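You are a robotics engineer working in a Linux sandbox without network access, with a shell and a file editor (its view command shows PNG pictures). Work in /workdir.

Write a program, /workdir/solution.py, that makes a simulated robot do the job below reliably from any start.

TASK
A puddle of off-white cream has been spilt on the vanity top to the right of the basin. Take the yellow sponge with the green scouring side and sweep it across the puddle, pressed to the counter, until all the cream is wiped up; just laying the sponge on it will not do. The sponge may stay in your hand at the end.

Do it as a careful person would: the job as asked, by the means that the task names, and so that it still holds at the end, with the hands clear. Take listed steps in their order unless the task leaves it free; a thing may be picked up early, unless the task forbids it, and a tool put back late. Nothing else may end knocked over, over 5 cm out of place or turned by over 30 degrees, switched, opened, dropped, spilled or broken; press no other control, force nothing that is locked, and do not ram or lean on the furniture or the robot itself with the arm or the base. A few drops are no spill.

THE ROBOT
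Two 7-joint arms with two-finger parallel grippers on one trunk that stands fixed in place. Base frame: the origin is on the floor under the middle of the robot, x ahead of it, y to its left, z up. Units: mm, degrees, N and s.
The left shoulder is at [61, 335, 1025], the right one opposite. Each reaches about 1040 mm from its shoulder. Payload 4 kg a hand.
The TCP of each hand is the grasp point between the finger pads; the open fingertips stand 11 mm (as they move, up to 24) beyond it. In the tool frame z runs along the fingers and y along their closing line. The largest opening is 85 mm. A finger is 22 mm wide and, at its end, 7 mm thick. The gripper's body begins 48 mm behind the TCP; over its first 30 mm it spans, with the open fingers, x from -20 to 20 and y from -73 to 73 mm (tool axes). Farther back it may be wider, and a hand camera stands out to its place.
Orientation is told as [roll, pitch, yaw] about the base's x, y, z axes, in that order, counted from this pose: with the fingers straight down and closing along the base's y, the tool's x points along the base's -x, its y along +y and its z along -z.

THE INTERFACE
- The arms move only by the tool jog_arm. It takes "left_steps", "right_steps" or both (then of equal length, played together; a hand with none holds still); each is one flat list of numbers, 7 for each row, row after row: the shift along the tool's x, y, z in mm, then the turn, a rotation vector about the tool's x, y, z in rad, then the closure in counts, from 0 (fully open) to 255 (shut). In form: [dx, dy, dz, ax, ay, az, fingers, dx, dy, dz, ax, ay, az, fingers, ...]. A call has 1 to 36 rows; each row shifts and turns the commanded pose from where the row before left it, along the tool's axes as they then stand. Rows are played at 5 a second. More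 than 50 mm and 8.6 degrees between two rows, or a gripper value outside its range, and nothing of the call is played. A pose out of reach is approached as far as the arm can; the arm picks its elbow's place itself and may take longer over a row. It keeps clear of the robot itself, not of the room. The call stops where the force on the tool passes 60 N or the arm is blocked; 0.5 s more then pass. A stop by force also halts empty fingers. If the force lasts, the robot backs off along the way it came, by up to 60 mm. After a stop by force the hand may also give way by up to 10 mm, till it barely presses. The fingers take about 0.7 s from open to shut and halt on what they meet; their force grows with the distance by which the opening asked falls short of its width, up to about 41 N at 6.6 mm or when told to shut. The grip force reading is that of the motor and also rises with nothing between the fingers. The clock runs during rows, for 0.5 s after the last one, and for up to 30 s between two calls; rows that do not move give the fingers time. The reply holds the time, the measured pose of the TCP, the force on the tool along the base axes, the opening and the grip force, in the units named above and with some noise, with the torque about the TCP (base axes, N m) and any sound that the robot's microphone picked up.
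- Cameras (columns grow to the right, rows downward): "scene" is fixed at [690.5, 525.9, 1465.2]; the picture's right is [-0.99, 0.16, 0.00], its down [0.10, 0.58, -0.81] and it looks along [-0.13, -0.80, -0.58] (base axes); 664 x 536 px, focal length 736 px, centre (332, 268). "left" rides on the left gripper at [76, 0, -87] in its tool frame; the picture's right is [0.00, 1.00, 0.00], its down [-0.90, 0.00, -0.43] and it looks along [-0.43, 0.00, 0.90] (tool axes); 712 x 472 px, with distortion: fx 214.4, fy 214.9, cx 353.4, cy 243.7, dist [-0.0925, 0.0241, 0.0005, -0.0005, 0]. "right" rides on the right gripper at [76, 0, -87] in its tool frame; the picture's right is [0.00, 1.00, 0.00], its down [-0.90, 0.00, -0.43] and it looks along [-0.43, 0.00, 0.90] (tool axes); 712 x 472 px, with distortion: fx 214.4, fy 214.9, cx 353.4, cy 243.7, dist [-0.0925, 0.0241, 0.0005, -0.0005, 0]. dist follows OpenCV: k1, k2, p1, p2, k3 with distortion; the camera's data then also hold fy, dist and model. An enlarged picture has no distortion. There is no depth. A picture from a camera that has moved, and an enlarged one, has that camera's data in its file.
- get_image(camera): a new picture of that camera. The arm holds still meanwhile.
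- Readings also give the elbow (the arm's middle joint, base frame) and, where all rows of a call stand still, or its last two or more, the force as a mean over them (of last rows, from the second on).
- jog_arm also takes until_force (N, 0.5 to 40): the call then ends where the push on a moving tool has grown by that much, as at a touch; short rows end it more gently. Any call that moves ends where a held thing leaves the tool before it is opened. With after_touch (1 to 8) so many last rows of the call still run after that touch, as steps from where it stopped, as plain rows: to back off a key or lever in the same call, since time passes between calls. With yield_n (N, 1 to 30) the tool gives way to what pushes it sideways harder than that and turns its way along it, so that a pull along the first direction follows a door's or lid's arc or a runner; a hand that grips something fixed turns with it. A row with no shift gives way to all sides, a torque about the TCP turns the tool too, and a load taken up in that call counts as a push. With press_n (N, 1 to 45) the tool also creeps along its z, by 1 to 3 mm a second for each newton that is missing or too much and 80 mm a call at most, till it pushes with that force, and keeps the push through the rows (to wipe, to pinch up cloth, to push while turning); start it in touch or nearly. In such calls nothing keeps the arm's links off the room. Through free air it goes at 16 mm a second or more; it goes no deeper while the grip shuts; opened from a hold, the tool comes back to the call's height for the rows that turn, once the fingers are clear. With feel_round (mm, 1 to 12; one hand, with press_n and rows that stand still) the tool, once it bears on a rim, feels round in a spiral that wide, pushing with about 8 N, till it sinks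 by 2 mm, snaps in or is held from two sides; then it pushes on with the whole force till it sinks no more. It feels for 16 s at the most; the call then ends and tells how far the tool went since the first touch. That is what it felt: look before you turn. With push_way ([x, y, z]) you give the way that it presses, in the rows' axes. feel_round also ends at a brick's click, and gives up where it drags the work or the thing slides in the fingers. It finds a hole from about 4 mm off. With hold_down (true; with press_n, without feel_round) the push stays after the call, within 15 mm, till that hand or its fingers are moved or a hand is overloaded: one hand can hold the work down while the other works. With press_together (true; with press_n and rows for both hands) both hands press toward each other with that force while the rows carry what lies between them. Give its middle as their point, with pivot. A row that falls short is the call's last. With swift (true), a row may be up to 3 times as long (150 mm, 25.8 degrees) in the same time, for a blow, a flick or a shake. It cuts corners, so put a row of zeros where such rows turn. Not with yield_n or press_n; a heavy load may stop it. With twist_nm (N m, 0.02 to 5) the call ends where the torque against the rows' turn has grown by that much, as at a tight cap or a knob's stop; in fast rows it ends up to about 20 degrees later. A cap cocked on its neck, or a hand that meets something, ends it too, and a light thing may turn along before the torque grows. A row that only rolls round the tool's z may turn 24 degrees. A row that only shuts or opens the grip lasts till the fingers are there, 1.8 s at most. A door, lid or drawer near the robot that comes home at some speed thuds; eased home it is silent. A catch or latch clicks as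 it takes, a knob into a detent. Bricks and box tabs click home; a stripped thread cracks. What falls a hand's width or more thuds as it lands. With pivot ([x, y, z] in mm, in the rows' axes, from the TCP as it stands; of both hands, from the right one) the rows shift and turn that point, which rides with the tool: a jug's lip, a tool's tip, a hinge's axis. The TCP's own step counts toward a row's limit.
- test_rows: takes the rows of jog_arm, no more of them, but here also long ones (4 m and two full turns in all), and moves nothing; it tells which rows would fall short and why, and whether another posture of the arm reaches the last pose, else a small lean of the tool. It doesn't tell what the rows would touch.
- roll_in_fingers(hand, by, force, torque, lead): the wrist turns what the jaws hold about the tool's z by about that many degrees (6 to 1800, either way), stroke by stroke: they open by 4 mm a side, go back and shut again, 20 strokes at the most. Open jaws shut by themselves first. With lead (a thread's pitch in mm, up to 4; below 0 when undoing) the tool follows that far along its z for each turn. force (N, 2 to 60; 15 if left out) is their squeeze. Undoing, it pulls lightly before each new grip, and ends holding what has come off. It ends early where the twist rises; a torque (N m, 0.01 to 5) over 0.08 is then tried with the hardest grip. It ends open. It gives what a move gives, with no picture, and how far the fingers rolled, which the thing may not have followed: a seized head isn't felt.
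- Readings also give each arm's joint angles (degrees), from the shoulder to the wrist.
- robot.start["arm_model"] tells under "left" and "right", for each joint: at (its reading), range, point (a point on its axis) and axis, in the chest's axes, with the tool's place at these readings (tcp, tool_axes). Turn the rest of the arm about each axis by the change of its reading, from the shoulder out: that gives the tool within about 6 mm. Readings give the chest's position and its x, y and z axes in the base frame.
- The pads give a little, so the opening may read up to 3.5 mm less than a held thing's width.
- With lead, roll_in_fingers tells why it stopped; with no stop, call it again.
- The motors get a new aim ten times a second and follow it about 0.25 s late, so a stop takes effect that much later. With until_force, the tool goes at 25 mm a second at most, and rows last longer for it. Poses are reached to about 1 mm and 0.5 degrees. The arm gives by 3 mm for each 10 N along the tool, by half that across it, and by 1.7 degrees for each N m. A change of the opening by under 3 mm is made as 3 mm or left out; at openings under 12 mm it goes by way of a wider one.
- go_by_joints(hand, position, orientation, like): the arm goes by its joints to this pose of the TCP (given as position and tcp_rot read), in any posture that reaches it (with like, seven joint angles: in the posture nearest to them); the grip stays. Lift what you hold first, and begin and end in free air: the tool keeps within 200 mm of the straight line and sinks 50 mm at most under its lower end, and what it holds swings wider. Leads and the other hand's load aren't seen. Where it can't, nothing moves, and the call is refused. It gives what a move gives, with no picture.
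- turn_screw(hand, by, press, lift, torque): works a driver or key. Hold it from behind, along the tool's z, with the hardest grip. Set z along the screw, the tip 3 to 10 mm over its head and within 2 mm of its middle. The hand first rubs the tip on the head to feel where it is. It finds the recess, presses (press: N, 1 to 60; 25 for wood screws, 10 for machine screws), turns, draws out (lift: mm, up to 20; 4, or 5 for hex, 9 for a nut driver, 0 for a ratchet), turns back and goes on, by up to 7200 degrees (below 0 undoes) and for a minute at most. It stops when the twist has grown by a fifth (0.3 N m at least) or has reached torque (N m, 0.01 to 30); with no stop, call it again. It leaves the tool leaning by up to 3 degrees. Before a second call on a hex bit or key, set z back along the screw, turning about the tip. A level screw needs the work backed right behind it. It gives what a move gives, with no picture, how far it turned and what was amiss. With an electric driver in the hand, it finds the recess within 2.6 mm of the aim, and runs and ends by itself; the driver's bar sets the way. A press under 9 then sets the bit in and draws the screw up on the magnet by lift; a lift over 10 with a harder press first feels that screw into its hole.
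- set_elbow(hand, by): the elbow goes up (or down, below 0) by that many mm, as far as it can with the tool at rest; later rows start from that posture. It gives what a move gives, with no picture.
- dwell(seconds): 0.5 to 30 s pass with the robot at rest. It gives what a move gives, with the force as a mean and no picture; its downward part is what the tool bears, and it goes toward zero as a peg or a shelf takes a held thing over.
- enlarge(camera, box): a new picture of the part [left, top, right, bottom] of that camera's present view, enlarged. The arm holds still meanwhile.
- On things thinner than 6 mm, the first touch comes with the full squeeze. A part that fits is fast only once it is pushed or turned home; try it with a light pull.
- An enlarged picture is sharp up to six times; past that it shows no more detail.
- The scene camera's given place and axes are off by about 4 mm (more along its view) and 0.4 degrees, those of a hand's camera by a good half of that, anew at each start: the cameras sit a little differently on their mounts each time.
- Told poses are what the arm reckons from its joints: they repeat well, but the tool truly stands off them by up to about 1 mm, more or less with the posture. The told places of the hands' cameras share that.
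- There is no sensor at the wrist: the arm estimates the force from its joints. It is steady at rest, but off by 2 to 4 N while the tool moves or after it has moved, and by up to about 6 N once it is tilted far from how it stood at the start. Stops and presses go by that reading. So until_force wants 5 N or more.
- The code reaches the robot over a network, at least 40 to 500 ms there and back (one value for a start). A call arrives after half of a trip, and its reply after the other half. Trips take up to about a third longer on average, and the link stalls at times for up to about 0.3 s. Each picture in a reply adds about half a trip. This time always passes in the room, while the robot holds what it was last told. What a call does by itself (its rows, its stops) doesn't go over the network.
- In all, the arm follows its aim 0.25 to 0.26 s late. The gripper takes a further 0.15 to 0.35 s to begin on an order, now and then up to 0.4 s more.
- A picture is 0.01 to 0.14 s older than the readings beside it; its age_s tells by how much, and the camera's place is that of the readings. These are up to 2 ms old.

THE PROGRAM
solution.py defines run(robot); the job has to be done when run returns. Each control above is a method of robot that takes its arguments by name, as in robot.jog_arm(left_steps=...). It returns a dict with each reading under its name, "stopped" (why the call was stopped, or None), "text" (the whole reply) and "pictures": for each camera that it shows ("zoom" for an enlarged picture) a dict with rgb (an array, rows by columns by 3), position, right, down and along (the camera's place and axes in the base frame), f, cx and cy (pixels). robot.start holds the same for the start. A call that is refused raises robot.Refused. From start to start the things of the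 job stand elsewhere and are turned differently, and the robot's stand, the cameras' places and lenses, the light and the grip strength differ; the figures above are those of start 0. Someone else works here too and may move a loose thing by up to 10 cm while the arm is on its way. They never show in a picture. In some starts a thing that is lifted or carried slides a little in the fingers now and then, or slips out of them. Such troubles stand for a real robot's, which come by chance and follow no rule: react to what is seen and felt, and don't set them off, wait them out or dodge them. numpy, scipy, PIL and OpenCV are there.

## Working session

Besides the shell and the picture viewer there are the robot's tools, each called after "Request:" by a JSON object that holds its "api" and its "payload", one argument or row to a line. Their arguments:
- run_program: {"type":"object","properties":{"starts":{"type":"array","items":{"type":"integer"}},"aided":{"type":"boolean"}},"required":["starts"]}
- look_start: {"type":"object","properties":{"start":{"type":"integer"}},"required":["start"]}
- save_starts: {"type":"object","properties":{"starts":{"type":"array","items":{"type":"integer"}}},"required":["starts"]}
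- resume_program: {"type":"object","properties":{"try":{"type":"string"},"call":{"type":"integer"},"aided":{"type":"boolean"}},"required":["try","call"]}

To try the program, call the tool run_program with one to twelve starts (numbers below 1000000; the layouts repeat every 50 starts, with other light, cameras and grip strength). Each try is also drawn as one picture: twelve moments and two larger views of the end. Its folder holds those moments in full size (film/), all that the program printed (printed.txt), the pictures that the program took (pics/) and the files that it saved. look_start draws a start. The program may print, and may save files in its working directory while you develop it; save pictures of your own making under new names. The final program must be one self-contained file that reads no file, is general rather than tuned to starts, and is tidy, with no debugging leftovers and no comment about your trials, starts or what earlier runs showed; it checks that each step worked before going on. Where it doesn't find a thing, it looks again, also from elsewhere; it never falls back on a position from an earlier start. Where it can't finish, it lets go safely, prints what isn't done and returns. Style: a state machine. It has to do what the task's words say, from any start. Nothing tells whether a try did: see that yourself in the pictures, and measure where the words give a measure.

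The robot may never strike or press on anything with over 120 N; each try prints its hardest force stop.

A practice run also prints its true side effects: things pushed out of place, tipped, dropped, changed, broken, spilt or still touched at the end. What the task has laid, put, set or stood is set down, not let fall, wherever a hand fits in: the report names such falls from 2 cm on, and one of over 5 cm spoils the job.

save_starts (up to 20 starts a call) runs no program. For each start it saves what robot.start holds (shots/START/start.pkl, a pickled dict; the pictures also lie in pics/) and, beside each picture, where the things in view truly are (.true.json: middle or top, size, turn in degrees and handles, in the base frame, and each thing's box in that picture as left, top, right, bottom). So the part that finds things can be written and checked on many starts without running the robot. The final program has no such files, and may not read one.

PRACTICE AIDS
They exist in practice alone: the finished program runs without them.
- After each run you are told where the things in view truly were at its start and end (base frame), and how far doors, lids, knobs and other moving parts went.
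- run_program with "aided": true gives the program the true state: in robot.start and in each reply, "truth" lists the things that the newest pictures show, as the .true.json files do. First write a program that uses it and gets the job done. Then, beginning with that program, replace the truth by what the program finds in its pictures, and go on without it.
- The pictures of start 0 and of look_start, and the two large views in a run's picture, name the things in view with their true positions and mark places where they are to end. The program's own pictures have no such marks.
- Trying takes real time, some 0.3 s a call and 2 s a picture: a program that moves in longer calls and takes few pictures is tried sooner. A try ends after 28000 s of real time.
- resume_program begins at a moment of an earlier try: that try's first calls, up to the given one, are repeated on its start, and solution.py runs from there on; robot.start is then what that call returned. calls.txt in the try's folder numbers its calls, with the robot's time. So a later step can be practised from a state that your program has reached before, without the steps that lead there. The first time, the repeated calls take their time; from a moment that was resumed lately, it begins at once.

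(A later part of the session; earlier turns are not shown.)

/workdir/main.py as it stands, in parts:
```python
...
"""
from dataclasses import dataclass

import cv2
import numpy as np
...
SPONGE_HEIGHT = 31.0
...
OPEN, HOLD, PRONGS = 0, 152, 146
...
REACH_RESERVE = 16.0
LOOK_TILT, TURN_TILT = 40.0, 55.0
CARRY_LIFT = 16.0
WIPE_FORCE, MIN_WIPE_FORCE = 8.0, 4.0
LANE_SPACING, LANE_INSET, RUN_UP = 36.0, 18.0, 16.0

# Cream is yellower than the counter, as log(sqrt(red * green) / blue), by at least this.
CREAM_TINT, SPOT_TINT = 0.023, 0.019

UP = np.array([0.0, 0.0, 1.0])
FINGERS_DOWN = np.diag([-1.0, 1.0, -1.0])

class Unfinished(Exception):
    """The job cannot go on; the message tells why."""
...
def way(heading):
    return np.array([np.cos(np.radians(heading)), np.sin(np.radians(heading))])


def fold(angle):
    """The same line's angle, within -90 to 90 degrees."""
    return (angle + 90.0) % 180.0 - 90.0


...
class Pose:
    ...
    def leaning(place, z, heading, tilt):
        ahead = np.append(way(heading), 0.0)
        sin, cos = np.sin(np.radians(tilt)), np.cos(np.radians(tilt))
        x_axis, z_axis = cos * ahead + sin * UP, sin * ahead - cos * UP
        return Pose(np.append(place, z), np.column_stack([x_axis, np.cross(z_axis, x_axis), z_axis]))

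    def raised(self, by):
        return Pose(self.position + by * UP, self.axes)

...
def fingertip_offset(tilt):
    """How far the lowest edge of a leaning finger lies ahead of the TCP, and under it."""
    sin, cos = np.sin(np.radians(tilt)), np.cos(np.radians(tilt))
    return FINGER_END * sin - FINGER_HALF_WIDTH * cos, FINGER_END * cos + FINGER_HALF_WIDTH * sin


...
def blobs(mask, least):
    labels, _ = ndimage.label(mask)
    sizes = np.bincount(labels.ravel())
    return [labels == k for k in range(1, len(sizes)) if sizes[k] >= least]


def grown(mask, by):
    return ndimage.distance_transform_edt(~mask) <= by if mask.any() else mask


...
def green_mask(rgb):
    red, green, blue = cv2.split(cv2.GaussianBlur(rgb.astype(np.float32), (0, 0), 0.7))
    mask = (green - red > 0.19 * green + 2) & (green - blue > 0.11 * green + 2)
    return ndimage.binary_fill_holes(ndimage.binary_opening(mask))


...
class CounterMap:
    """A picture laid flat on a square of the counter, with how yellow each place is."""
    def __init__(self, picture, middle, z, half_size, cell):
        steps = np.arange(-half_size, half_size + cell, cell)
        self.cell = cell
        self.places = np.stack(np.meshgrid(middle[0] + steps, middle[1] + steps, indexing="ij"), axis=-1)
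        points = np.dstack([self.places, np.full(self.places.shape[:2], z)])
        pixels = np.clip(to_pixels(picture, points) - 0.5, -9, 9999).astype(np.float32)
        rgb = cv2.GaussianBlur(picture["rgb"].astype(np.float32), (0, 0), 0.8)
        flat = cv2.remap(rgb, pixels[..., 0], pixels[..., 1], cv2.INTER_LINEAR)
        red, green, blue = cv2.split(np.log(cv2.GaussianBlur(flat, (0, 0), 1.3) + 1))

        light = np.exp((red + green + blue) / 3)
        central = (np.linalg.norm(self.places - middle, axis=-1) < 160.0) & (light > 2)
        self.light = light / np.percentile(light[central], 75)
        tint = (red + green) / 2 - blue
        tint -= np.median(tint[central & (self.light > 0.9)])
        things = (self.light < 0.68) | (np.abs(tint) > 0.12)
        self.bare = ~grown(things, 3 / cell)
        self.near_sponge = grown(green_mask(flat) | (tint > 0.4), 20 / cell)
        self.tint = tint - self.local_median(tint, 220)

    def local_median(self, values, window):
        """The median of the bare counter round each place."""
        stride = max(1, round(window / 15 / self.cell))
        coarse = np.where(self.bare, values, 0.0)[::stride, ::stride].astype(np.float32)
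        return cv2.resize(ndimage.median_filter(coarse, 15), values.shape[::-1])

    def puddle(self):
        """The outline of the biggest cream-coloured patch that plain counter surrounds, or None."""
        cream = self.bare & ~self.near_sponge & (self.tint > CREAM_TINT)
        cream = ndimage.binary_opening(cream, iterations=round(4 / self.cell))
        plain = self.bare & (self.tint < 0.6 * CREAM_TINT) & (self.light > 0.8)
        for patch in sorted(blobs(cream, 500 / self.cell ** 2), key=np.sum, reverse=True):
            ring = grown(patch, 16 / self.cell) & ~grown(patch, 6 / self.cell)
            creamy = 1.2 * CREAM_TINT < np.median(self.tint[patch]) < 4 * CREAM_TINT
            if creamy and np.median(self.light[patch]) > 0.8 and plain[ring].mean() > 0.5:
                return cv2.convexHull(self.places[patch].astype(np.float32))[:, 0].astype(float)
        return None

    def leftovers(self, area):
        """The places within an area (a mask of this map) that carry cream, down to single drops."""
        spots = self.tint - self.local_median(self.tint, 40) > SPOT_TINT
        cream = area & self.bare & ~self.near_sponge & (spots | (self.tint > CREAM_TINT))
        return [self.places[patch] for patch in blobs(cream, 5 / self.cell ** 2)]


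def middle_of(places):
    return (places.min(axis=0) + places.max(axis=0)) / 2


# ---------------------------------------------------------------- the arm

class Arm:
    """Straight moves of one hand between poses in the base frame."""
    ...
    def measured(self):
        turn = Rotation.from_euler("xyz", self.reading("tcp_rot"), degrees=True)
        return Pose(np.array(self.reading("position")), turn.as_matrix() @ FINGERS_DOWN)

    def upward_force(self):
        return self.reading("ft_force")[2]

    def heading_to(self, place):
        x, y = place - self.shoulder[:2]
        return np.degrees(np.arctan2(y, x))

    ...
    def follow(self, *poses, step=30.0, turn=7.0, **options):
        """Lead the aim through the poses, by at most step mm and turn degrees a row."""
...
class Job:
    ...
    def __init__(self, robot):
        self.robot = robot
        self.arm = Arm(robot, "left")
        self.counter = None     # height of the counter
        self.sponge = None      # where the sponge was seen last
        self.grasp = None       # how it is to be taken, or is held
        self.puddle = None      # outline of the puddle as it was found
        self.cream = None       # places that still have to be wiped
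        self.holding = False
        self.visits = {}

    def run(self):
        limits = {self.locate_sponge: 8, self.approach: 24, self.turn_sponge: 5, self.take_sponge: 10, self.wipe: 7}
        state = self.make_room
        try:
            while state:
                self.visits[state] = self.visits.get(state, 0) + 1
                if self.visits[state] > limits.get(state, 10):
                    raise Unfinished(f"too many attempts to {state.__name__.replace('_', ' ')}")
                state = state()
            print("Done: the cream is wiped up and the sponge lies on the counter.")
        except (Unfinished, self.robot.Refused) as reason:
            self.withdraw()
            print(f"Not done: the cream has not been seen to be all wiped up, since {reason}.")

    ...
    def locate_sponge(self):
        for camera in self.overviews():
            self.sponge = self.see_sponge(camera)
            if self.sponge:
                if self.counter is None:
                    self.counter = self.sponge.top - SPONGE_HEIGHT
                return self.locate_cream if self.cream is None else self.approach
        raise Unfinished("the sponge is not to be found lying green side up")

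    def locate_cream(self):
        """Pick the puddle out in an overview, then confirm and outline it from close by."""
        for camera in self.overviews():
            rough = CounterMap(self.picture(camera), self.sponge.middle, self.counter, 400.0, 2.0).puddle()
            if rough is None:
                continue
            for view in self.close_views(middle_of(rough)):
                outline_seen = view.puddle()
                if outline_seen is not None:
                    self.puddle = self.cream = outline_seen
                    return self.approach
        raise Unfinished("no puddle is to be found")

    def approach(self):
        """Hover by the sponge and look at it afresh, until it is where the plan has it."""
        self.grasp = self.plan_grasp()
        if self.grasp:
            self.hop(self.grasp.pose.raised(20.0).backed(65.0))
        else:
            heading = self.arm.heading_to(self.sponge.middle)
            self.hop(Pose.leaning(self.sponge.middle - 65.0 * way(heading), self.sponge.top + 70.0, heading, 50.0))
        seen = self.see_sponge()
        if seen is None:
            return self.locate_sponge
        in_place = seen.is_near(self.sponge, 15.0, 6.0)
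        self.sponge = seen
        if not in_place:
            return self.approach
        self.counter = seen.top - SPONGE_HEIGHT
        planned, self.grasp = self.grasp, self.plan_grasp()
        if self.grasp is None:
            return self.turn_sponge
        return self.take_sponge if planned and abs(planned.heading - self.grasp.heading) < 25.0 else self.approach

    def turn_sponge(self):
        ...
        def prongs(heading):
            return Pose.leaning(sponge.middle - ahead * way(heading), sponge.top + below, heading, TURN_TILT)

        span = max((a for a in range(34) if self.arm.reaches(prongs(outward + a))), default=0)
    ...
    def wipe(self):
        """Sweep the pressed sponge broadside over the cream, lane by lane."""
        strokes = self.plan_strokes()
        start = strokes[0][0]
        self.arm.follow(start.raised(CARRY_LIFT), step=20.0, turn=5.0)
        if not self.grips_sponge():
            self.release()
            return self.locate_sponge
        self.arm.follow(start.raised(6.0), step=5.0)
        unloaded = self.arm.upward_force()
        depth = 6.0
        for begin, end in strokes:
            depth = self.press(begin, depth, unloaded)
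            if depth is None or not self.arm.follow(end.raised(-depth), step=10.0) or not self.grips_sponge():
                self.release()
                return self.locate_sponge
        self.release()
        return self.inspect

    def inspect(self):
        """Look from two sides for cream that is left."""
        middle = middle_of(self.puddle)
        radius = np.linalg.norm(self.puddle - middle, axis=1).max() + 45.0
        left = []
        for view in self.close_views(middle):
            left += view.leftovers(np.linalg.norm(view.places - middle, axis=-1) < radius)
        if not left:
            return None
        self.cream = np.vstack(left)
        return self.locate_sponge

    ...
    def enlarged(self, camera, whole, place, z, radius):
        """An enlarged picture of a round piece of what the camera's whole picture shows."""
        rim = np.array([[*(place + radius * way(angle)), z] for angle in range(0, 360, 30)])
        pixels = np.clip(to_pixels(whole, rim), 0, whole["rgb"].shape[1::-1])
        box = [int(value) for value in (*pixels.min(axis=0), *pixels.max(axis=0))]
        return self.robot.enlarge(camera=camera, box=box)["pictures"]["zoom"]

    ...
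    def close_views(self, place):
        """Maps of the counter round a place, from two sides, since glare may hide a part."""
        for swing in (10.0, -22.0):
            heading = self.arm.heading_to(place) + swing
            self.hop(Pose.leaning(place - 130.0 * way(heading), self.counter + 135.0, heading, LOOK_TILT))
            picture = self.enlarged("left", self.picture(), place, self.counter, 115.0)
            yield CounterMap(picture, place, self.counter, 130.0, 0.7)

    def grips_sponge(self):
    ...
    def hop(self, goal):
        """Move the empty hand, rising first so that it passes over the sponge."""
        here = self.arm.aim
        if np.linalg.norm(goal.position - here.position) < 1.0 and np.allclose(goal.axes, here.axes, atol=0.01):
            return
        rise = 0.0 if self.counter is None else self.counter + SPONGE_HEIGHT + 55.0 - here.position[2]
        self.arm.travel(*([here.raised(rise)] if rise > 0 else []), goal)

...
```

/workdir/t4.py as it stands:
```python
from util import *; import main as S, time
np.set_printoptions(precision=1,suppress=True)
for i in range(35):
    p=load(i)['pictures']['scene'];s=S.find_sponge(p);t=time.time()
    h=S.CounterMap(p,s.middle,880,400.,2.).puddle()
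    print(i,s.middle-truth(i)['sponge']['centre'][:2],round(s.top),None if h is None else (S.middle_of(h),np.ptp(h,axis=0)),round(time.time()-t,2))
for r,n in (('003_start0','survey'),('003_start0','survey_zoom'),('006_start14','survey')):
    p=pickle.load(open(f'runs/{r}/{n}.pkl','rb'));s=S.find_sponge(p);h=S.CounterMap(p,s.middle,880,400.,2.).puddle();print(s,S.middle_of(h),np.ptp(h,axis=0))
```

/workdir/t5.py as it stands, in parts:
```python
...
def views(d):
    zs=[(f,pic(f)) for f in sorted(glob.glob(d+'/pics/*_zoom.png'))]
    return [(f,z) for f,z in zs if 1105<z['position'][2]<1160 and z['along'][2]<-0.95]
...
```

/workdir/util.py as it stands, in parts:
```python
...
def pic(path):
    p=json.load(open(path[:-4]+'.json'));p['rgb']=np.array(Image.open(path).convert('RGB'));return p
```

View /workdir/runs/008_start2/film.png

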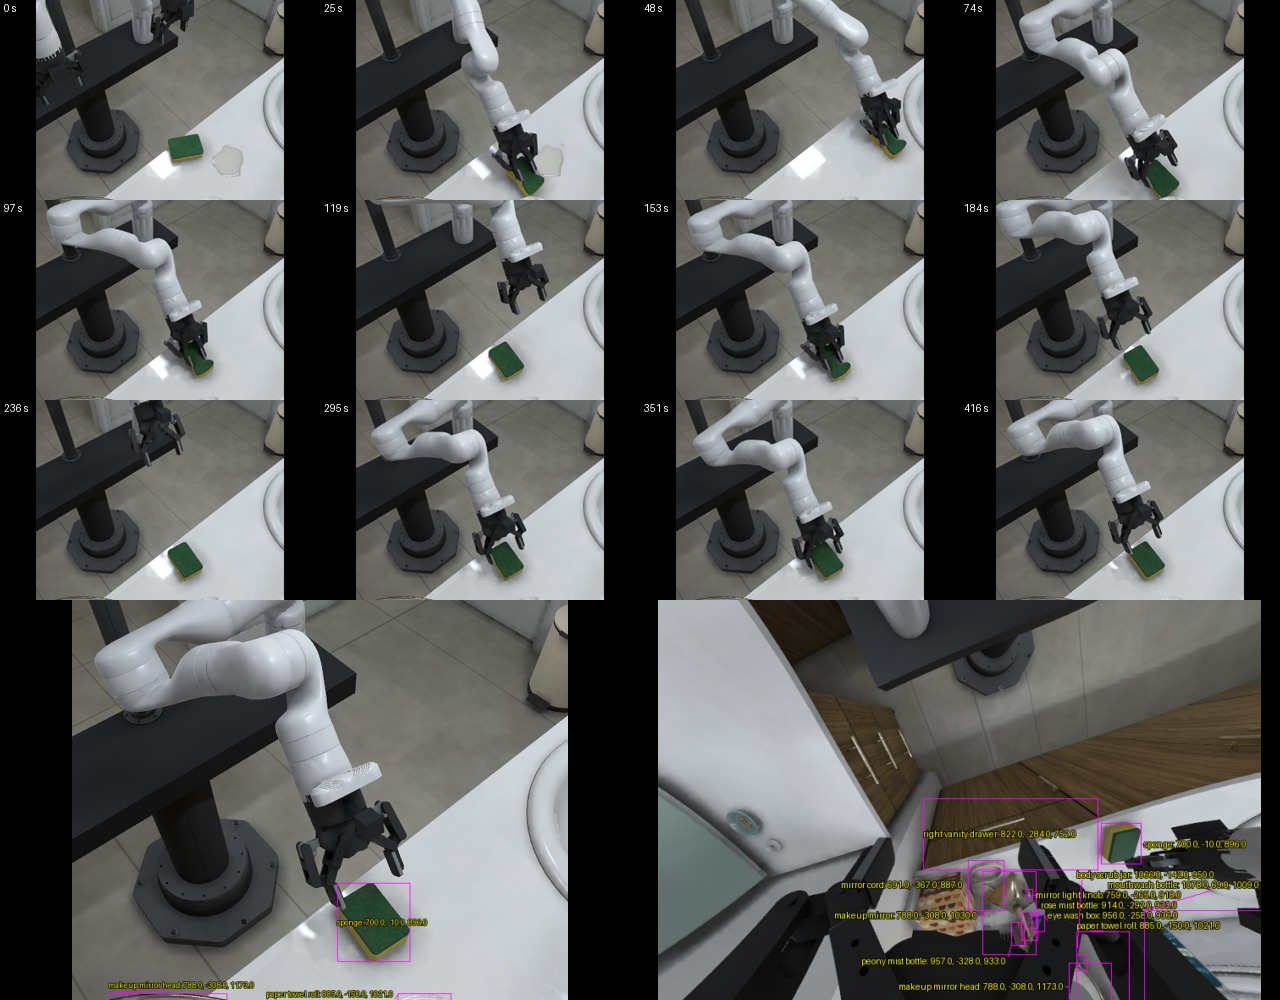

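```bash
cd /workdir; cp main.py main_v1.py; python3 - <<'EOF'
s=open('main.py').read()
def rep(a,b):
    global s
    assert s.count(a)==1,(s.count(a),a)
    s=s.replace(a,b)

rep('''# Cream is yellower than the counter, as log(sqrt(red * green) / blue), by at least this.
CREAM_TINT, SPOT_TINT = 0.023, 0.019
''','''# Cream is yellower than the counter, as log(sqrt(red * green) / blue), by at least this.
CREAM_TINT, SPOT_TINT = 0.023, 0.019
# It is also darker, which glare is not: it has at most this share of the counter's light.
CREAM_SHADE = 0.98
''')
rep('''LOOK_TILT, TURN_TILT = 40.0, 55.0
''','''LOOK_TILT, FEEL_TILT, TURN_TILT = 40.0, 45.0, 55.0
HEIGHT_DOUBT = 16.0        # how far off a height may be that was only seen
''')
a=s.index('        light = np.exp((red + green + blue) / 3)')
b=s.index('def middle_of(places):')
s=s[:a]+'''        light = np.exp((red + green + blue) / 3)
        central = (np.linalg.norm(self.places - middle, axis=-1) < 160.0) & (light > 2)
        light /= np.percentile(light[central], 75)
        tint = (red + green) / 2 - blue
        tint -= np.median(tint[central & (light > 0.9)])
        things = (light < 0.68) | (np.abs(tint) > 0.12)
        self.bare = ~grown(things, 3 / cell)
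        self.sponge = green_mask(flat) | (tint > 0.4)
        self.tint = tint - self.local_median(tint, 220)
        self.shade = light / (1 + self.local_median(light - 1, 220))

    def local_median(self, values, window):
        """The median round each place, of values that are about zero on the bare counter."""
        stride = max(1, round(window / 15 / self.cell))
        coarse = np.where(self.bare, values, 0.0)[::stride, ::stride].astype(np.float32)
        return cv2.resize(ndimage.median_filter(coarse, 15), values.shape[::-1])

    def creamy(self, clear_of_sponge):
        """Where the counter has the cream's colour, apart from where the sponge casts its own on it."""
        cast = grown(self.sponge, clear_of_sponge / self.cell)
        return self.bare & ~cast & (self.tint > CREAM_TINT) & (self.shade < CREAM_SHADE)

    def puddle(self):
        """The outline of the biggest cream-coloured patch that plain counter surrounds, or None."""
        cream = ndimage.binary_opening(self.creamy(20.0), iterations=round(4 / self.cell))
        plain = self.bare & (self.tint < 0.6 * CREAM_TINT) & (self.shade > 0.8)
        for patch in sorted(blobs(cream, 500 / self.cell ** 2), key=np.sum, reverse=True):
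            ring = grown(patch, 16 / self.cell) & ~grown(patch, 6 / self.cell)
            typical = 1.2 * CREAM_TINT < np.median(self.tint[patch]) < 4 * CREAM_TINT
            if typical and np.median(self.shade[patch]) > 0.8 and plain[ring].mean() > 0.5:
                return cv2.convexHull(self.places[patch].astype(np.float32))[:, 0].astype(float)
        return None

    def soiled(self):
        """Where there seems to be cream, down to single drops."""
        drops = np.minimum(self.tint, self.tint - self.local_median(self.tint, 40)) > SPOT_TINT
        near_sponge = grown(self.sponge, 20 / self.cell)
        return self.creamy(35.0) | (drops & self.bare & ~near_sponge & (self.shade < CREAM_SHADE))

    def spotless(self):
        """Where the counter is in plain view and clean."""
        plain = self.bare & (self.tint < 0.5 * CREAM_TINT) & (np.abs(self.shade - 1) < 0.04)
        return ~grown(~plain, 3 / self.cell)


'''+s[b:]

rep('''        limits = {self.locate_sponge: 8, self.approach: 24, self.turn_sponge: 5, self.take_sponge: 10, self.wipe: 7}
''','''        limits = {self.feel_counter: 3, self.approach: 24, self.turn_sponge: 5, self.inspect: 5}
''')
rep('''                if self.visits[state] > limits.get(state, 10):''','''                if self.visits[state] > limits.get(state, 12):''')
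rep('''        self.counter = None     # height of the counter
''','''        self.counter = None     # height of the counter: first as seen, then as felt
        self.counter_felt = False
''')
rep('''                if self.counter is None:
                    self.counter = self.sponge.top - SPONGE_HEIGHT
                return self.locate_cream if self.cream is None else self.approach
''','''                if self.counter_felt:
                    return self.approach
                self.counter = self.sponge.top - SPONGE_HEIGHT
                return self.locate_cream
''')
rep('''            for view in self.close_views(middle_of(rough)):
                outline_seen = view.puddle()
                if outline_seen is not None:
                    self.puddle = self.cream = outline_seen
                    return self.approach
        raise Unfinished("no puddle is to be found")
''','''            place = middle_of(rough)
            for view in chain(self.close_views(place), self.enlarged_views(place, "scene")):
                self.puddle = self.cream = view.puddle()
                if self.puddle is not None:
                    return self.feel_counter
        raise Unfinished("no puddle is to be found")

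    def feel_counter(self):
        """Touch the bare counter beside the puddle, on the side away from the sponge, for its exact height."""
        middle = middle_of(self.puddle)
        heading = self.arm.heading_to(middle)
        aside = (radius_of(self.puddle) + 35.0) * way(heading + 90)
        place = max(middle + aside, middle - aside, key=lambda side: np.linalg.norm(side - self.sponge.middle))
        ahead, below = fingertip_offset(FEEL_TILT)
        touching = Pose.leaning(place - ahead * way(heading), self.counter + below, heading, FEEL_TILT)
        self.arm.closure = HOLD
        self.hop(touching.raised(SPONGE_HEIGHT + HEIGHT_DOUBT))
        if self.arm.follow(touching.raised(HEIGHT_DOUBT), step=6.0, until_force=TOUCH_FORCE):
            touched = not self.arm.follow(touching.raised(-HEIGHT_DOUBT - 6.0), step=2.0, until_force=TOUCH_FORCE)
            height = self.arm.measured().position[2] - below
            if touched and abs(height - self.counter) < HEIGHT_DOUBT:
                self.counter, self.counter_felt = height, True
        self.arm.follow(touching.raised(SPONGE_HEIGHT + HEIGHT_DOUBT), step=12.0)
        self.arm.closure = OPEN
        return self.approach if self.counter_felt else self.locate_sponge
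''')
rep('''WIPE_FORCE, MIN_WIPE_FORCE = 8.0, 4.0
''','''TOUCH_FORCE, WIPE_FORCE, MIN_WIPE_FORCE = 8.0, 8.0, 4.0
''')
rep('''        self.counter = seen.top - SPONGE_HEIGHT
        planned''','''        planned''')
rep('''            return Pose.leaning(sponge.middle - ahead * way(heading), sponge.top + below, heading, TURN_TILT)
''','''            return Pose.leaning(sponge.middle - ahead * way(heading), self.counter + SPONGE_HEIGHT + below,
                                heading, TURN_TILT)
''')
rep('''        radius = np.linalg.norm(self.puddle - middle, axis=1).max() + 45.0
        left = []
        for view in self.close_views(middle):
            left += view.leftovers(np.linalg.norm(view.places - middle, axis=-1) < radius)
        if not left:
            return None
        self.cream = np.vstack(left)
''','''        first, second = self.close_views(middle)
        around = np.linalg.norm(first.places - middle, axis=-1) < radius_of(self.puddle) + 45.0
        soiled = (first.soiled() & ~second.spotless()) | (second.soiled() & ~first.spotless())
        patches = blobs(around & soiled, 5 / first.cell ** 2)
        if not patches:
            return None
        self.cream = first.places[np.any(patches, axis=0)]
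''')
rep('''            picture = self.enlarged("left", self.picture(), place, self.counter, 115.0)
            yield CounterMap(picture, place, self.counter, 130.0, 0.7)
''','''            yield from self.enlarged_views(place, "left")

    def enlarged_views(self, place, *cameras):
        for camera in cameras:
            picture = self.enlarged(camera, self.picture(camera), place, self.counter, 115.0)
            yield CounterMap(picture, place, self.counter, 130.0, 0.7)
''')
rep('''    return (places.min(axis=0) + places.max(axis=0)) / 2
''','''    return (places.min(axis=0) + places.max(axis=0)) / 2


def radius_of(places):
    return np.linalg.norm(places - middle_of(places), axis=1).max()
''')
rep('''from dataclasses import dataclass
''','''from dataclasses import dataclass
from itertools import chain
''')
open('main.py','w').write(s)
EOF
cat > dev_tail.py <<'EOF'

# ---- dev logging
np.set_printoptions(precision=1, suppress=True)
def _log(*a):
    with open('dev.txt', 'a') as f: print(*a, file=f)
def _wrap():
    play = Arm.play
    def p(self, rows, **o):
        ok = play(self, rows, **o); r = self.reading
        _log(f"   {self.side[0]} t{self.reply['t']} n{len(rows)} aim{self.aim.position} at{r('position')} {r('tcp_rot')} F{r('ft_force')} op{r('opening')} ff{r('finger_force')} j{np.round(r('joint angles'))} e{np.round(r('elbow'))}", self.reply['stopped'] or '', [l for l in self.reply['text'].split('\n') if ':' not in l or 'sound' in l or 'short' in l] or '')
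        return ok
    Arm.play = p
    for n in ('make_room','locate_sponge','locate_cream','feel_counter','approach','turn_sponge','take_sponge','wipe','inspect'):
        def w(f, n=n):
            def g(self):
                _log('STATE', n); nxt = f(self)
                s = self.sponge
                _log('  ->', s and f"{s.middle} {s.top:.1f} {fold(s.angle):.1f}", 'counter', self.counter and round(self.counter,1), 'grasp', self.grasp and (round(self.grasp.heading), self.grasp.tilt), 'cream', None if self.cream is None else f"{self.cream.min(0)} {self.cream.max(0)}")
                return nxt
            g.__name__ = n; return g
        setattr(Job, n, w(getattr(Job, n)))
_wrap()
EOF
cat > t8.py <<'EOF'
from t5 import *
import time
# inspection on all saved view pairs; and detection of the unwiped puddle
for d in sorted(glob.glob('runs/00[78]_start*')):
    zs=views(d)
    z=zs[0][1];c=np.array(z['position'][:2])+130*np.array(z['along'][:2])/np.hypot(*z['along'][:2])
    cz=float(re.findall(r'counter ([\d.]+)',open(d+'/printed.txt').read())[2])
    m=M.CounterMap(z,c,cz,130.,.7);pud=m.puddle(); mid=M.middle_of(pud); rad=M.radius_of(pud)+45
    res=[]
    for k in range(1,len(zs)-1,2):
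        a,b=(M.CounterMap(p,mid,cz,130.,.7) for f,p in zs[k:k+2])
        ar=np.linalg.norm(a.places-mid,axis=-1)<rad
        res.append((int((a.soiled()&ar).sum()),int((b.soiled()&ar).sum()),int((((a.soiled()&~b.spotless())|(b.soiled()&~a.spotless()))&ar).sum()),round(float(a.spotless()[ar].mean()),2)))
    o=[M.CounterMap(pic(d+f'/pics/{n}.png'),mid+[60,-90],cz,400.,2.).puddle() for n in ('004_left','000_scene')]
    print(d[5:],np.ptp(pud,axis=0).round(),'soiled mm2',int(m.soiled().sum()*.49),[None if x is None else (M.middle_of(x)-mid).round().tolist() for x in o],res)
EOF
python3 t8.py; python3 t4.py | cut -c1-120
```

```text
007_start0 [80. 92.] soiled mm2 5344 [[2.0, 0.0], [1.0, 4.0]] [(0, 0, 0, 0.66)]
007_start14 [ 86. 101.] soiled mm2 6279 [[11.0, 6.0], [-6.0, -19.0]] [(0, 0, 0, 0.66)]
008_start12 [84. 98.] soiled mm2 6193 [None, [4.0, -2.0]] [(0, 0, 0, 0.65), (0, 0, 0, 0.73), (0, 0, 0, 0.74), (0, 0, 0, 0.73), (0, 0, 0, 0.67), (0, 0, 0, 0.73), (0, 0, 0, 0.73)]
008_start13 [86. 99.] soiled mm2 5909 [[-2.0, 1.0], [7.0, 4.0]] [(0, 0, 0, 0.67), (0, 0, 0, 0.72)]
008_start15 [78. 92.] soiled mm2 5171 [[-2.0, 1.0], [1.0, 3.0]] [(0, 0, 0, 0.66)]
008_start2 [85. 97.] soiled mm2 6151 [[0.0, 0.0], [1.0, -3.0]] [(0, 0, 0, 0.62), (0, 0, 0, 0.71), (0, 0, 0, 0.76), (0, 0, 0, 0.72), (0, 0, 0, 0.71), (0, 0, 0, 0.72), (0, 0, 0, 0.72)]
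008_start20 [78. 92.] soiled mm2 5202 [[-3.0, -0.0], [4.0, 11.0]] [(0, 0, 0, 0.67), (0, 0, 0, 0.77), (0, 0, 0, 0.83)]
008_start22 [78. 90.] soiled mm2 5182 [[-1.0, -0.0], [9.0, -9.0]] [(0, 0, 0, 0.67), (0, 2, 2, 0.8), (0, 0, 0, 0.86)]
008_start30 [78. 92.] soiled mm2 5341 [[-0.0, 1.0], [6.0, -10.0]] [(0, 0, 0, 0.66)]
008_start31 [78. 91.] soiled mm2 5183 [[0.0, 0.0], [2.0, 13.0]] [(0, 0, 0, 0.68)]
008_start32 [79. 92.] soiled mm2 5290 [[-1.0, 1.0], [-2.0, -6.0]] [(0, 0, 0, 0.66)]
008_start7 [ 87. 100.] soiled mm2 5878 [[-1.0, -0.0], [-6.0, 8.0]] [(0, 0, 0, 0.65)]
0 [ 3.2 -7.1] 900 (array([783.2,  41.9]), array([74., 88.])) 0.05
1 [-10.1 -15.2] 897 (array([825.9,  86.8]), array([72., 88.])) 0.05
2 [-1.4  3.8] 899 (array([782.6,  89.8]), array([84., 94.])) 0.05
3 [-10.5  -6.9] 895 (array([726.5,  90.1]), array([72., 86.])) 0.05
4 [-7.  -0.2] 895 (array([778. ,  46.8]), array([78., 90.])) 0.05
5 [-12.4 -40.9] 880 (array([829.6,  26.1]), array([78., 90.])) 0.05
6 [-3.9  0.1] 902 (array([778.1,  40.1]), array([72., 90.])) 0.05
7 [-6.8  9. ] 913 (array([773.2,  44. ]), array([ 82., 104.])) 0.05
8 [  2.9 -17.3] 897 (array([842.9,  89.7]), array([118., 104.])) 0.05
9 [-2.3 -3.1] 900 (array([777.7, 144.9]), array([82., 90.])) 0.05
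10 [ 2.8 -0.3] 912 (array([782.8, 140.7]), array([82., 96.])) 0.05
11 [-0.8 -5.1] 901 (array([778.2, 132.9]), array([64., 66.])) 0.05
12 [-0.2 10.6] 900 (array([734.8, 142.6]), array([82., 96.])) 0.05
13 [ 13.  -10.8] 893 (array([839. ,  96.2]), array([84., 96.])) 0.05
14 [  5.  -18.7] 899 (array([834. , 133.3]), array([74., 88.])) 0.05
15 [-1.8 -6.8] 895 (array([832.2,  44.2]), array([76., 90.])) 0.05
16 [ 12.3 -10. ] 893 (array([791.3,  90. ]), array([76., 92.])) 0.05
17 [ 0.8 -4.3] 908 (array([733.8,  39.7]), array([82., 92.])) 0.05
18 [  1.4 -15.4] 895 (array([786.4, 132.6]), array([74., 88.])) 0.06
19 [-8.8 -0.8] 905 (array([776.2,  92.2]), array([76., 88.])) 0.05
20 [0. 7.] 902 (array([836.,  97.]), array([70., 88.])) 0.05
21 [ 2.8 -1.3] 908 (array([781.8,  76.7]), array([60., 62.])) 0.05
22 [ 2.  -5.5] 902 (array([836. ,  81.5]), array([76., 90.])) 0.05
23 [-6.5  6.5] 898 (array([728.5, 141.5]), array([78., 90.])) 0.05
24 [-1.1  9.1] 894 (array([785.9,  91.1]), array([82., 96.])) 0.05
25 [-3.6  1.6] 907 (array([729.4,  91.6]), array([74., 88.])) 0.05
26 [-6.6 -5. ] 905 (array([724.4, 140. ]), array([78., 96.])) 0.05
27 [ 0.1 -9.9] 893 (array([786.1,  44.1]), array([76., 90.])) 0.05
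28 [-6.2  2.3] 914 (array([724.8,  96.3]), array([84., 96.])) 0.05
29 [  6.9 -10.4] 892 (array([739.9,  41.6]), array([74., 86.])) 0.05
30 [  4.5 -10.3] 903 (array([787.5,  29.7]), array([76., 76.])) 0.05
31 [ 1.  -5.2] 899 (array([734. ,  46.8]), array([74., 88.])) 0.05
32 [ -2.9 -14.6] 902 (array([779.1,  35.4]), array([76., 90.])) 0.05
33 [-7.9 -7.5] 890 (array([826.1,  90.5]), array([72., 84.])) 0.05
34 [-0.5 -4. ] 908 (array([732.5,  42. ]), array([84., 96.])) 0.05
Sponge(middle=array([ 755.3, -103.2]), top=np.float64(906.2751766888039), angle=np.float64(173.56836915406132)) [783.3  
Sponge(middle=array([751.8, -99.9]), top=np.float64(912.5130606438706), angle=np.float64(173.52770366611318)) [783.8  40
Sponge(middle=array([959.3,  81.5]), top=np.float64(900.7157062466216), angle=np.float64(103.03624376596368)) [833.3 137
```

```bash
cd /workdir; cat main.py dev_tail.py > solution.py; python3 -m pyflakes main.py 2>/dev/null; python3 -c "import solution"
```

```text
(no output)
```

Request:
{"api": "run_program", "payload": {
  "starts": [20,22]
}}

```text
start 20: the program ran to its end; ended at 96 s after 52 calls; force stops 0; side effects: none; picture: runs/009_start20/film.png
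truly, at the start (base frame, mm): sponge middle [739.0, -52.0, 896.0]
truly, at the end (base frame, mm): sponge middle [815.0, -23.0, 896.0]; pink lotion cap middle [988.0, -64.0, 998.0], turned -96.0 degrees; pink lotion bottle middle [988.0, -64.0, 937.0], turned -96.0 degrees; black body mist bottle middle [1043.0, -10.0, 968.0], turned -102.0 degrees; paper towel roll middle [935.0, -150.0, 1021.0], turned 110.0 degrees; mouthwash bottle middle [1128.0, 69.0, 1009.0], turned -104.0 degrees; brow gel bottle middle [1072.0, -65.0, 927.0], turned -90.0 degrees; roll-on perfume bottle middle [1055.0, -117.0, 929.0], turned -90.0 degrees
truly, parts that move: pink lotion spray button slides from 0 (shut) to 5 (open) mm: -0 at the start, -0 to -0 on the way, -0 at the end; mirror light knob turns from 0 (shut) to 90 (open) degrees: 0 at the start, 0 to 0 on the way, 0 at the end; cold tap lever turns from 0 (shut) to 75 (open) degrees: 0 at the start, 0 to 0 on the way, 0 at the end; makeup mirror head turns from -20 (shut) to 200 (open) degrees: 37 at the start, 37 to 37 on the way, 37 at the end; right vanity drawer slides from 0 (shut) to 360 (open) mm: 0 at the start, 0 to 0 on the way, 0 at the end
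Done: the cream is wiped up and the sponge lies on the counter.

start 22: the program ran to its end; ended at 77 s after 46 calls; force stops 0; side effects: none; picture: runs/009_start22/film.png
truly, at the start (base frame, mm): sponge middle [730.0, -22.0, 896.0]; makeup mirror head middle [838.0, -308.0, 1173.0], turned to 37.0 degrees (shut -20.0, open 200.0); mirror light knob middle [809.0, -265.0, 918.0], turned to 0.0 degrees (shut 0.0, open 90.0)
truly, at the end (base frame, mm): sponge middle [814.0, -28.0, 896.0]; pink lotion bottle middle [988.0, -64.0, 937.0], turned -96.0 degrees; black body mist bottle middle [1043.0, -10.0, 968.0], turned -102.0 degrees; paper towel roll middle [935.0, -150.0, 1021.0], turned 110.0 degrees; mouthwash bottle middle [1128.0, 69.0, 1009.0], turned -104.0 degrees; brow gel bottle middle [1072.0, -65.0, 927.0], turned -90.0 degrees; roll-on perfume bottle middle [1055.0, -117.0, 929.0], turned -90.0 degrees
truly, parts that move: makeup mirror head turns from -20 (shut) to 200 (open) degrees: 37 at the start, 37 to 37 on the way, 37 at the end; mirror light knob turns from 0 (shut) to 90 (open) degrees: 0 at the start, 0 to 0 on the way, 0 at the end; pink lotion spray button slides from 0 (shut) to 5 (open) mm: -0 at the start, -0 to -0 on the way, -0 at the end; cold tap lever turns from 0 (shut) to 75 (open) degrees: 0 at the start, 0 to 0 on the way, 0 at the end; right vanity drawer slides from 0 (shut) to 360 (open) mm: 0 at the start, 0 to 0 on the way, 0 at the end
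Done: the cream is wiped up and the sponge lies on the counter.
```

```bash
cd /workdir; ls runs/009_start20; for s in 20 22; do sed -n '/STATE feel/,/STATE wipe/p' runs/009_start$s/dev.txt | cut -c1-200; done; sed -n '/STATE wipe/,$p' runs/009_start22/dev.txt | cut -c1-130
```

```text
calls.txt
dev.txt
film
film.png
pics
printed.txt
solution.py
STATE feel_counter
   l t14.8 n6 aim[847.1 167.8 944.8] at[847.3, 167.6, 944.6] [0.2, 45.0, 162.1] F[2.0, -0.3, -2.7] op34.4 ff0.1 j[ 5. 48. -8. 70. -3. 18. 12.] e[ 370.  309. 1309.]  
   l t17.5 n6 aim[847.1 167.8 913.8] at[846.8, 167.6, 912.9] [0.2, 44.9, 162.1] F[4.0, 0.6, -2.5] op34.4 ff0.1 j[ 5. 50. -9. 72. -3. 14. 13.] e[ 381.  310. 1296.]  
   l t20.2 n20 aim[846.9 168.1 903.6] at[846.9, 168.1, 903.6] [0.0, 45.2, 162.0] F[2.6, 0.1, -0.9] op34.4 ff0.0 j[ 4. 51. -9. 73. -3. 12. 13.] e[ 385.  310. 1292.] stopped in row 10 (left hand): the f
   l t21.7 n4 aim[847.1 167.8 944.8] at[847.3, 168.4, 944.7] [0.2, 44.8, 162.1] F[4.7, -2.4, -4.9] op34.4 ff0.0 j[ 5. 48. -8. 70. -3. 18. 12.] e[ 370.  309. 1308.]  
  -> [736.1 -52. ] 905.1 48.6 counter 879.9 grasp None cream [790.9  42. ] [868.6 133. ]
STATE approach
   l t25.1 n10 aim[679.7 -19.7 975.1] at[681.0, -19.6, 973.9] [0.0, 49.6, 150.2] F[4.2, -1.0, -2.8] op85.3 ff0.1 j[28. 34. -1. 96. -4.  1.  5.] e[ 269.  223. 1374.]  
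  -> [739.  -53.3] 905.0 48.6 counter 879.9 grasp None cream [790.9  42. ] [868.6 133. ]
STATE turn_sponge
   l t27.5 n5 aim[726.9 -54.  952.8] at[728.0, -53.7, 952.8] [-0.3, 54.7, -176.9] F[3.4, 0.9, -3.1] op36.8 ff0.2 j[ 72.  60.  60.  77. -22.  21. -36.] e[ 182.  -16. 1231.]  
   l t29.5 n6 aim[726.9 -54.  921.8] at[729.0, -53.9, 925.3] [-0.1, 55.2, -176.8] F[4.4, 0.7, 4.5] op36.8 ff0.7 j[ 72.  62.  59.  78. -23.  18. -37.] e[ 186.  -24. 1215.]  
   l t35.0 n24 aim[733.5 -42.5 921.8] at[735.3, -42.4, 925.6] [0.2, 55.1, 117.8] F[3.5, -1.8, 2.4] op36.8 ff0.2 j[-14.  70. -68.  75.  44.  22.  23.] e[ 439.  431. 1176.]  
   l t37.4 n5 aim[733.5 -42.5 966.8] at[734.9, -41.3, 966.1] [0.4, 54.7, 117.8] F[2.3, -1.3, -2.6] op36.8 ff0.0 j[-14.  67. -70.  73.  42.  26.  23.] e[ 431.  430. 1197.]  
   l t39.5 n4 aim[733.5 -42.5 966.8] at[734.5, -41.6, 966.5] [0.3, 54.7, 117.4] F[2.7, -0.3, -3.8] op85.3 ff0.0 j[-14.  67. -70.  72.  42.  27.  24.] e[ 432.  430. 1195.]  
  -> [739.  -53.3] 905.0 -17.4 counter 879.9 grasp None cream [790.9  42. ] [868.6 133. ]
STATE approach
   l t41.8 n7 aim[695.2 -39.6 981.6] at[695.7, -39.4, 982.2] [0.0, 44.8, 162.8] F[2.6, -2.0, -3.3] op85.3 ff0.0 j[ 40.  37.   8.  83.  26.  19. -40.] e[ 258.  171. 1360.]  
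  -> [740.6 -51.7] 905.4 -12.9 counter 879.9 grasp (-13, 45) cream [790.9  42. ] [868.6 133. ]
STATE take_sponge
   l t44.2 n5 aim[740.6 -51.7 943.6] at[742.1, -50.9, 943.2] [-0.2, 44.9, 166.9] F[2.3, 0.1, -1.9] op85.3 ff0.1 j[ 41.  46.  11.  74.  25.  20. -44.] e[ 292.  135. 1317.]  
   l t46.1 n5 aim[740.6 -51.7 915.6] at[741.7, -50.8, 915.1] [-0.2, 45.0, 166.8] F[2.7, -0.8, -2.4] op85.3 ff0.0 j[ 42.  48.  13.  76.  25.  16. -46.] e[ 296.  123. 1305.]  
   l t49.9 n4 aim[740.6 -51.7 915.6] at[741.3, -51.1, 919.0] [-0.2, 45.1, 167.2] F[1.8, 0.0, -0.1] op35.6 ff6.9 j[ 43.  48.  14.  76.  25.  17. -46.] e[ 294.  122. 1306.]  
   l t51.2 n3 aim[740.6 -51.7 931.6] at[741.3, -50.3, 931.2] [-0.4, 44.8, 167.1] F[3.3, -1.2, -4.1] op35.1 ff5.8 j[ 42.  47.  12.  75.  25.  19. -44.] e[ 293.  129. 1312.]  
  -> [740.6 -51.7] 905.4 -12.9 counter 879.9 grasp (-13, 45) cream [790.9  42. ] [868.6 133. ]
STATE wipe
STATE feel_counter
   l t13.2 n6 aim[846.2 167.  958.5] at[846.4, 166.3, 958.9] [-0.1, 44.8, 162.0] F[-3.0, -0.9, -2.7] op34.0 ff0.0 j[ 5. 47. -9. 69.  0. 20.  9.] e[ 365.  310. 1314.]  
   l t15.0 n6 aim[846.2 167.  927.5] at[846.5, 167.0, 927.0] [-0.2, 44.8, 162.1] F[-2.1, 0.7, -2.5] op34.0 ff0.0 j[ 5. 49. -9. 71.  1. 16.  9.] e[ 376.  310. 1302.]  
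   l t19.4 n20 aim[846.4 167.1 903.7] at[846.4, 167.1, 903.7] [0.0, 45.3, 162.1] F[-4.0, -0.2, -3.9] op34.0 ff0.1 j[  4.  51. -10.  73.   1.  12.  10.] e[ 384.  311. 1292.] stopped in row 19 (left han
   l t21.0 n5 aim[846.2 167.  958.5] at[846.6, 166.9, 958.2] [-0.1, 44.7, 162.0] F[-3.2, 0.7, -4.7] op34.0 ff0.1 j[ 5. 47. -9. 69.  1. 20.  9.] e[ 366.  311. 1313.]  
  -> [727.1 -22.5] 918.8 85.1 counter 880.0 grasp None cream [790.2  42.2] [867.9 132.5]
STATE approach
   l t24.4 n13 aim[731.   23.3 981.7] at[730.9, 23.0, 980.7] [0.4, 45.1, 85.2] F[-2.2, 0.9, 0.4] op85.1 ff0.0 j[ -0.  71. -52.  23.   4.  84.  78.] e[ 455.  341. 1170.]  
  -> [729.3 -21.1] 917.6 85.1 counter 880.0 grasp (-95, 45) cream [790.2  42.2] [867.9 132.5]
STATE take_sponge
   l t26.1 n4 aim[729.3 -21.1 943.7] at[729.4, -20.5, 943.5] [0.5, 45.1, 85.3] F[-2.9, 0.0, -2.2] op85.1 ff0.1 j[  2.  73. -52.  26.   5.  79.  77.] e[ 461.  320. 1154.]  
   l t27.9 n5 aim[729.3 -21.1 915.7] at[729.2, -20.9, 914.8] [0.5, 45.1, 85.4] F[-3.4, -0.7, -0.1] op85.1 ff0.0 j[  2.  74. -51.  29.   5.  75.  78.] e[ 463.  327. 1144.]  
   l t30.2 n4 aim[729.3 -21.1 915.7] at[730.1, -19.8, 919.2] [0.2, 45.2, 85.2] F[-2.4, 0.3, 3.5] op36.5 ff7.3 j[  1.  74. -51.  29.   5.  75.  78.] e[ 463.  328. 1146.]  
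   l t31.4 n3 aim[729.3 -21.1 931.7] at[729.6, -21.6, 930.7] [0.4, 45.1, 85.3] F[-2.9, 0.0, -2.9] op35.9 ff5.7 j[  2.  73. -51.  27.   4.  77.  78.] e[ 462.  323. 1150.]  
  -> [729.3 -21.1] 917.6 85.1 counter 880.0 grasp (-95, 45) cream [790.2  42.2] [867.9 132.5]
STATE wipe
STATE wipe
   l t35.8 n18 aim[815.3  -3.8 931.7] at[815.8, -3.7, 931.1] [-0.4, 44.7, 170.6] F[-2.6, -1.8, -3.4] op35.9 ff5.2 j[ 39.  53.  22.
   l t36.9 n3 aim[815.3  -3.8 921.7] at[815.8, -3.5, 922.5] [-0.5, 44.8, 170.6] F[-2.1, 0.3, 0.8] op35.9 ff6.6 j[ 39.  54.  22.  6
   l t37.9 n2 aim[815.3  -3.8 909.7] at[816.3, -3.7, 916.1] [-0.4, 45.2, 170.7] F[-2.4, 1.1, 5.2] op36.5 ff8.9 j[ 39.  54.  23.  6
   l t38.7 n1 aim[815.3  -3.8 906.1] at[816.7, -3.9, 913.9] [-0.3, 45.4, 170.7] F[-3.1, 1.1, 6.5] op36.9 ff8.6 j[ 39.  54.  23.  6
   l t39.5 n1 aim[815.3  -3.8 903.8] at[817.1, -4.2, 913.1] [-0.3, 45.4, 170.7] F[-3.5, 0.4, 7.7] op36.9 ff9.1 j[ 39.  54.  23.  6
   l t40.3 n1 aim[815.3  -3.8 901.8] at[817.1, -4.3, 912.5] [-0.3, 45.6, 170.7] F[-4.5, 0.9, 8.1] op36.9 ff9.1 j[ 39.  55.  23.  6
   l t41.9 n1 aim[815.3  -3.8 899.8] at[817.0, -4.4, 911.6] [0.3, 45.5, 171.1] F[-4.2, -0.2, 8.1] op36.5 ff9.9 j[ 39.  54.  22.  6
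   l t42.7 n1 aim[815.3  -3.8 897.8] at[817.4, -4.3, 910.9] [0.4, 45.6, 171.1] F[-4.6, 0.1, 9.6] op36.5 ff10.6 j[ 39.  55.  22.  6
   l t47.1 n19 aim[844.1 179.1 897.8] at[845.0, 169.6, 910.7] [1.0, 45.7, 171.1] F[-3.0, -6.0, 7.8] op36.5 ff10.0 j[13. 49.  2. 74
   l t48.3 n3 aim[865.6 175.7 897.8] at[865.1, 170.9, 909.8] [0.4, 45.4, 170.9] F[-9.4, -1.2, 7.8] op36.5 ff10.4 j[13. 52.  3. 69.
   l t49.1 n1 aim[865.6 175.7 895.8] at[864.8, 170.5, 909.4] [0.4, 45.5, 170.9] F[-8.7, -1.4, 8.3] op36.5 ff10.6 j[13. 52.  3. 69.
   l t49.8 n1 aim[865.6 175.7 893.8] at[864.8, 170.5, 908.8] [0.5, 45.7, 170.9] F[-9.0, -1.4, 9.7] op36.5 ff10.7 j[13. 52.  3. 69.
   l t54.2 n19 aim[836.8  -7.2 893.8] at[842.4, 1.8, 909.3] [-1.0, 45.9, 170.7] F[-3.0, 8.6, 11.0] op36.5 ff10.4 j[ 37.  57.  22. 
   l t56.0 n6 aim[793.9  -0.5 893.8] at[800.0, -0.2, 908.4] [0.1, 46.3, 171.0] F[3.8, 0.7, 8.8] op36.5 ff9.2 j[ 41.  53.  23.  71.
   l t60.4 n19 aim[822.7 182.5 893.8] at[823.9, 171.5, 908.7] [0.9, 46.1, 171.1] F[-5.3, -7.0, 8.2] op36.5 ff10.2 j[13. 47.  2. 80
   l t61.6 n3 aim[844.1 179.1 893.8] at[842.5, 172.9, 907.6] [0.5, 45.6, 171.0] F[-9.1, -1.7, 11.0] op36.9 ff11.9 j[13. 49.  2. 75
   l t66.6 n22 aim[811.5 -28.5 893.8] at[816.3, -22.5, 907.8] [-0.8, 45.9, 171.1] F[-2.9, 8.1, 9.7] op36.5 ff10.9 j[ 42.  56.  24.
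   l t68.2 n5 aim[811.5 -28.5 915.7] at[812.4, -28.4, 917.0] [-0.4, 45.0, 170.9] F[-2.0, 3.3, -1.1] op35.5 ff8.1 j[ 41.  56.  23. 
   l t70.8 n4 aim[811.5 -28.5 915.7] at[812.1, -28.7, 917.1] [-0.7, 44.9, 170.9] F[-2.2, -0.1, -2.8] op85.1 ff0.1 j[ 42.  56.  24.
   l t72.6 n6 aim[794.  -25.8 978.4] at[794.3, -27.3, 977.3] [0.0, 44.8, 170.8] F[-3.2, -1.9, -4.0] op85.1 ff0.0 j[ 42.  49.  23. 
  -> [729.3 -21.1] 917.6 85.1 counter 880.0 grasp (-95, 45) cream [790.2  42.2] [867.9 132.5]
STATE inspect
   l t74.4 n6 aim[ 700.2  105.2 1015. ] at[699.8, 103.5, 1014.9] [-0.1, 39.7, 172.1] F[-4.0, -0.9, -3.1] op85.1 ff0.0 j[ 36.  30. 
   l t76.4 n5 aim[ 729.3  170.7 1015. ] at[729.5, 168.5, 1015.0] [-0.2, 39.6, 140.0] F[-4.2, 0.3, -3.1] op85.1 ff0.1 j[-15.  38. -
  -> [729.3 -21.1] 917.6 85.1 counter 880.0 grasp (-95, 45) cream [790.2  42.2] [867.9 132.5]
```

```bash
cd /workdir; python3 - <<'EOF'
s=open('main.py').read()
def rep(a,b):
    global s
    assert s.count(a)==1,(s.count(a),a)
    s=s.replace(a,b)
rep("CARRY_LIFT = 16.0","CARRY_LIFT = 22.0")
rep("TOUCH_FORCE, WIPE_FORCE, MIN_WIPE_FORCE = 8.0, 8.0, 4.0","TOUCH_FORCE, WIPE_FORCE, MIN_WIPE_FORCE = 8.0, 9.0, 5.0")
rep("""        self.arm.follow(start.raised(6.0), step=5.0)
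        unloaded = self.arm.upward_force()
        depth = 6.0
""","""        self.arm.follow(start.raised(0.6 * CARRY_LIFT), step=5.0)
        unloaded = self.arm.upward_force()
        depth = 4.0
""")
open('main.py','w').write(s)
EOF
cat main.py dev_tail.py > solution.py
cat > summ.py <<'EOF'
import sys,glob,re,os
for d in sorted(glob.glob(f'runs/{sys.argv[1]}_start*'),key=lambda d:(d.split('_')[0],int(d.split('start')[1]))):
    t=open(d+'/dev.txt').read().split('\n')
    ab={'make_room':'','locate_sponge':'S','locate_cream':'C','feel_counter':'F','approach':'a','turn_sponge':'T','take_sponge':'G','wipe':'W','inspect':'I'}
    st=[l[6:] for l in t if l.startswith('STATE')]
    g=[t[i-1][5:t[i-1].index('cream')] for i,l in enumerate(t) if l=='STATE take_sponge']
    zs=[];ff=[];ez=[];cur=None;j3=[]
    for l in t:
        if l.startswith('STATE'):cur=l[6:]
        m=re.search(r'at\[[^,]+,[^,]+, ([\d.]+)\].*ff([\d.-]+) j\[(.*?)\] e\[(.*?)\]',l)
        if m and l.startswith('   l'):
            ez.append(float(m.group(4).split()[2]));j3.append(float(m.group(3).split()[2]))
            if cur=='wipe':
                zs.append(float(m.group(1)))
                if float(m.group(2))>1: ff.append(float(m.group(2)))
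    odd=[l[-110:] for l in t if re.search(r"\['|stopped",l) and 'row' in l and 'grown' not in l and 'the force' not in l] + [l[l.index("['"):][:100] for l in t if "['" in l]
    print(d[5:],''.join(ab.get(s,'<'+s+'>') for s in st),'minz',min(zs,default=0),'ff',min(ff,default=0),'elbow',min(ez),'j3',min(j3),max(j3),g,odd[:3] or '')
EOF
```

```text
(no output)
```

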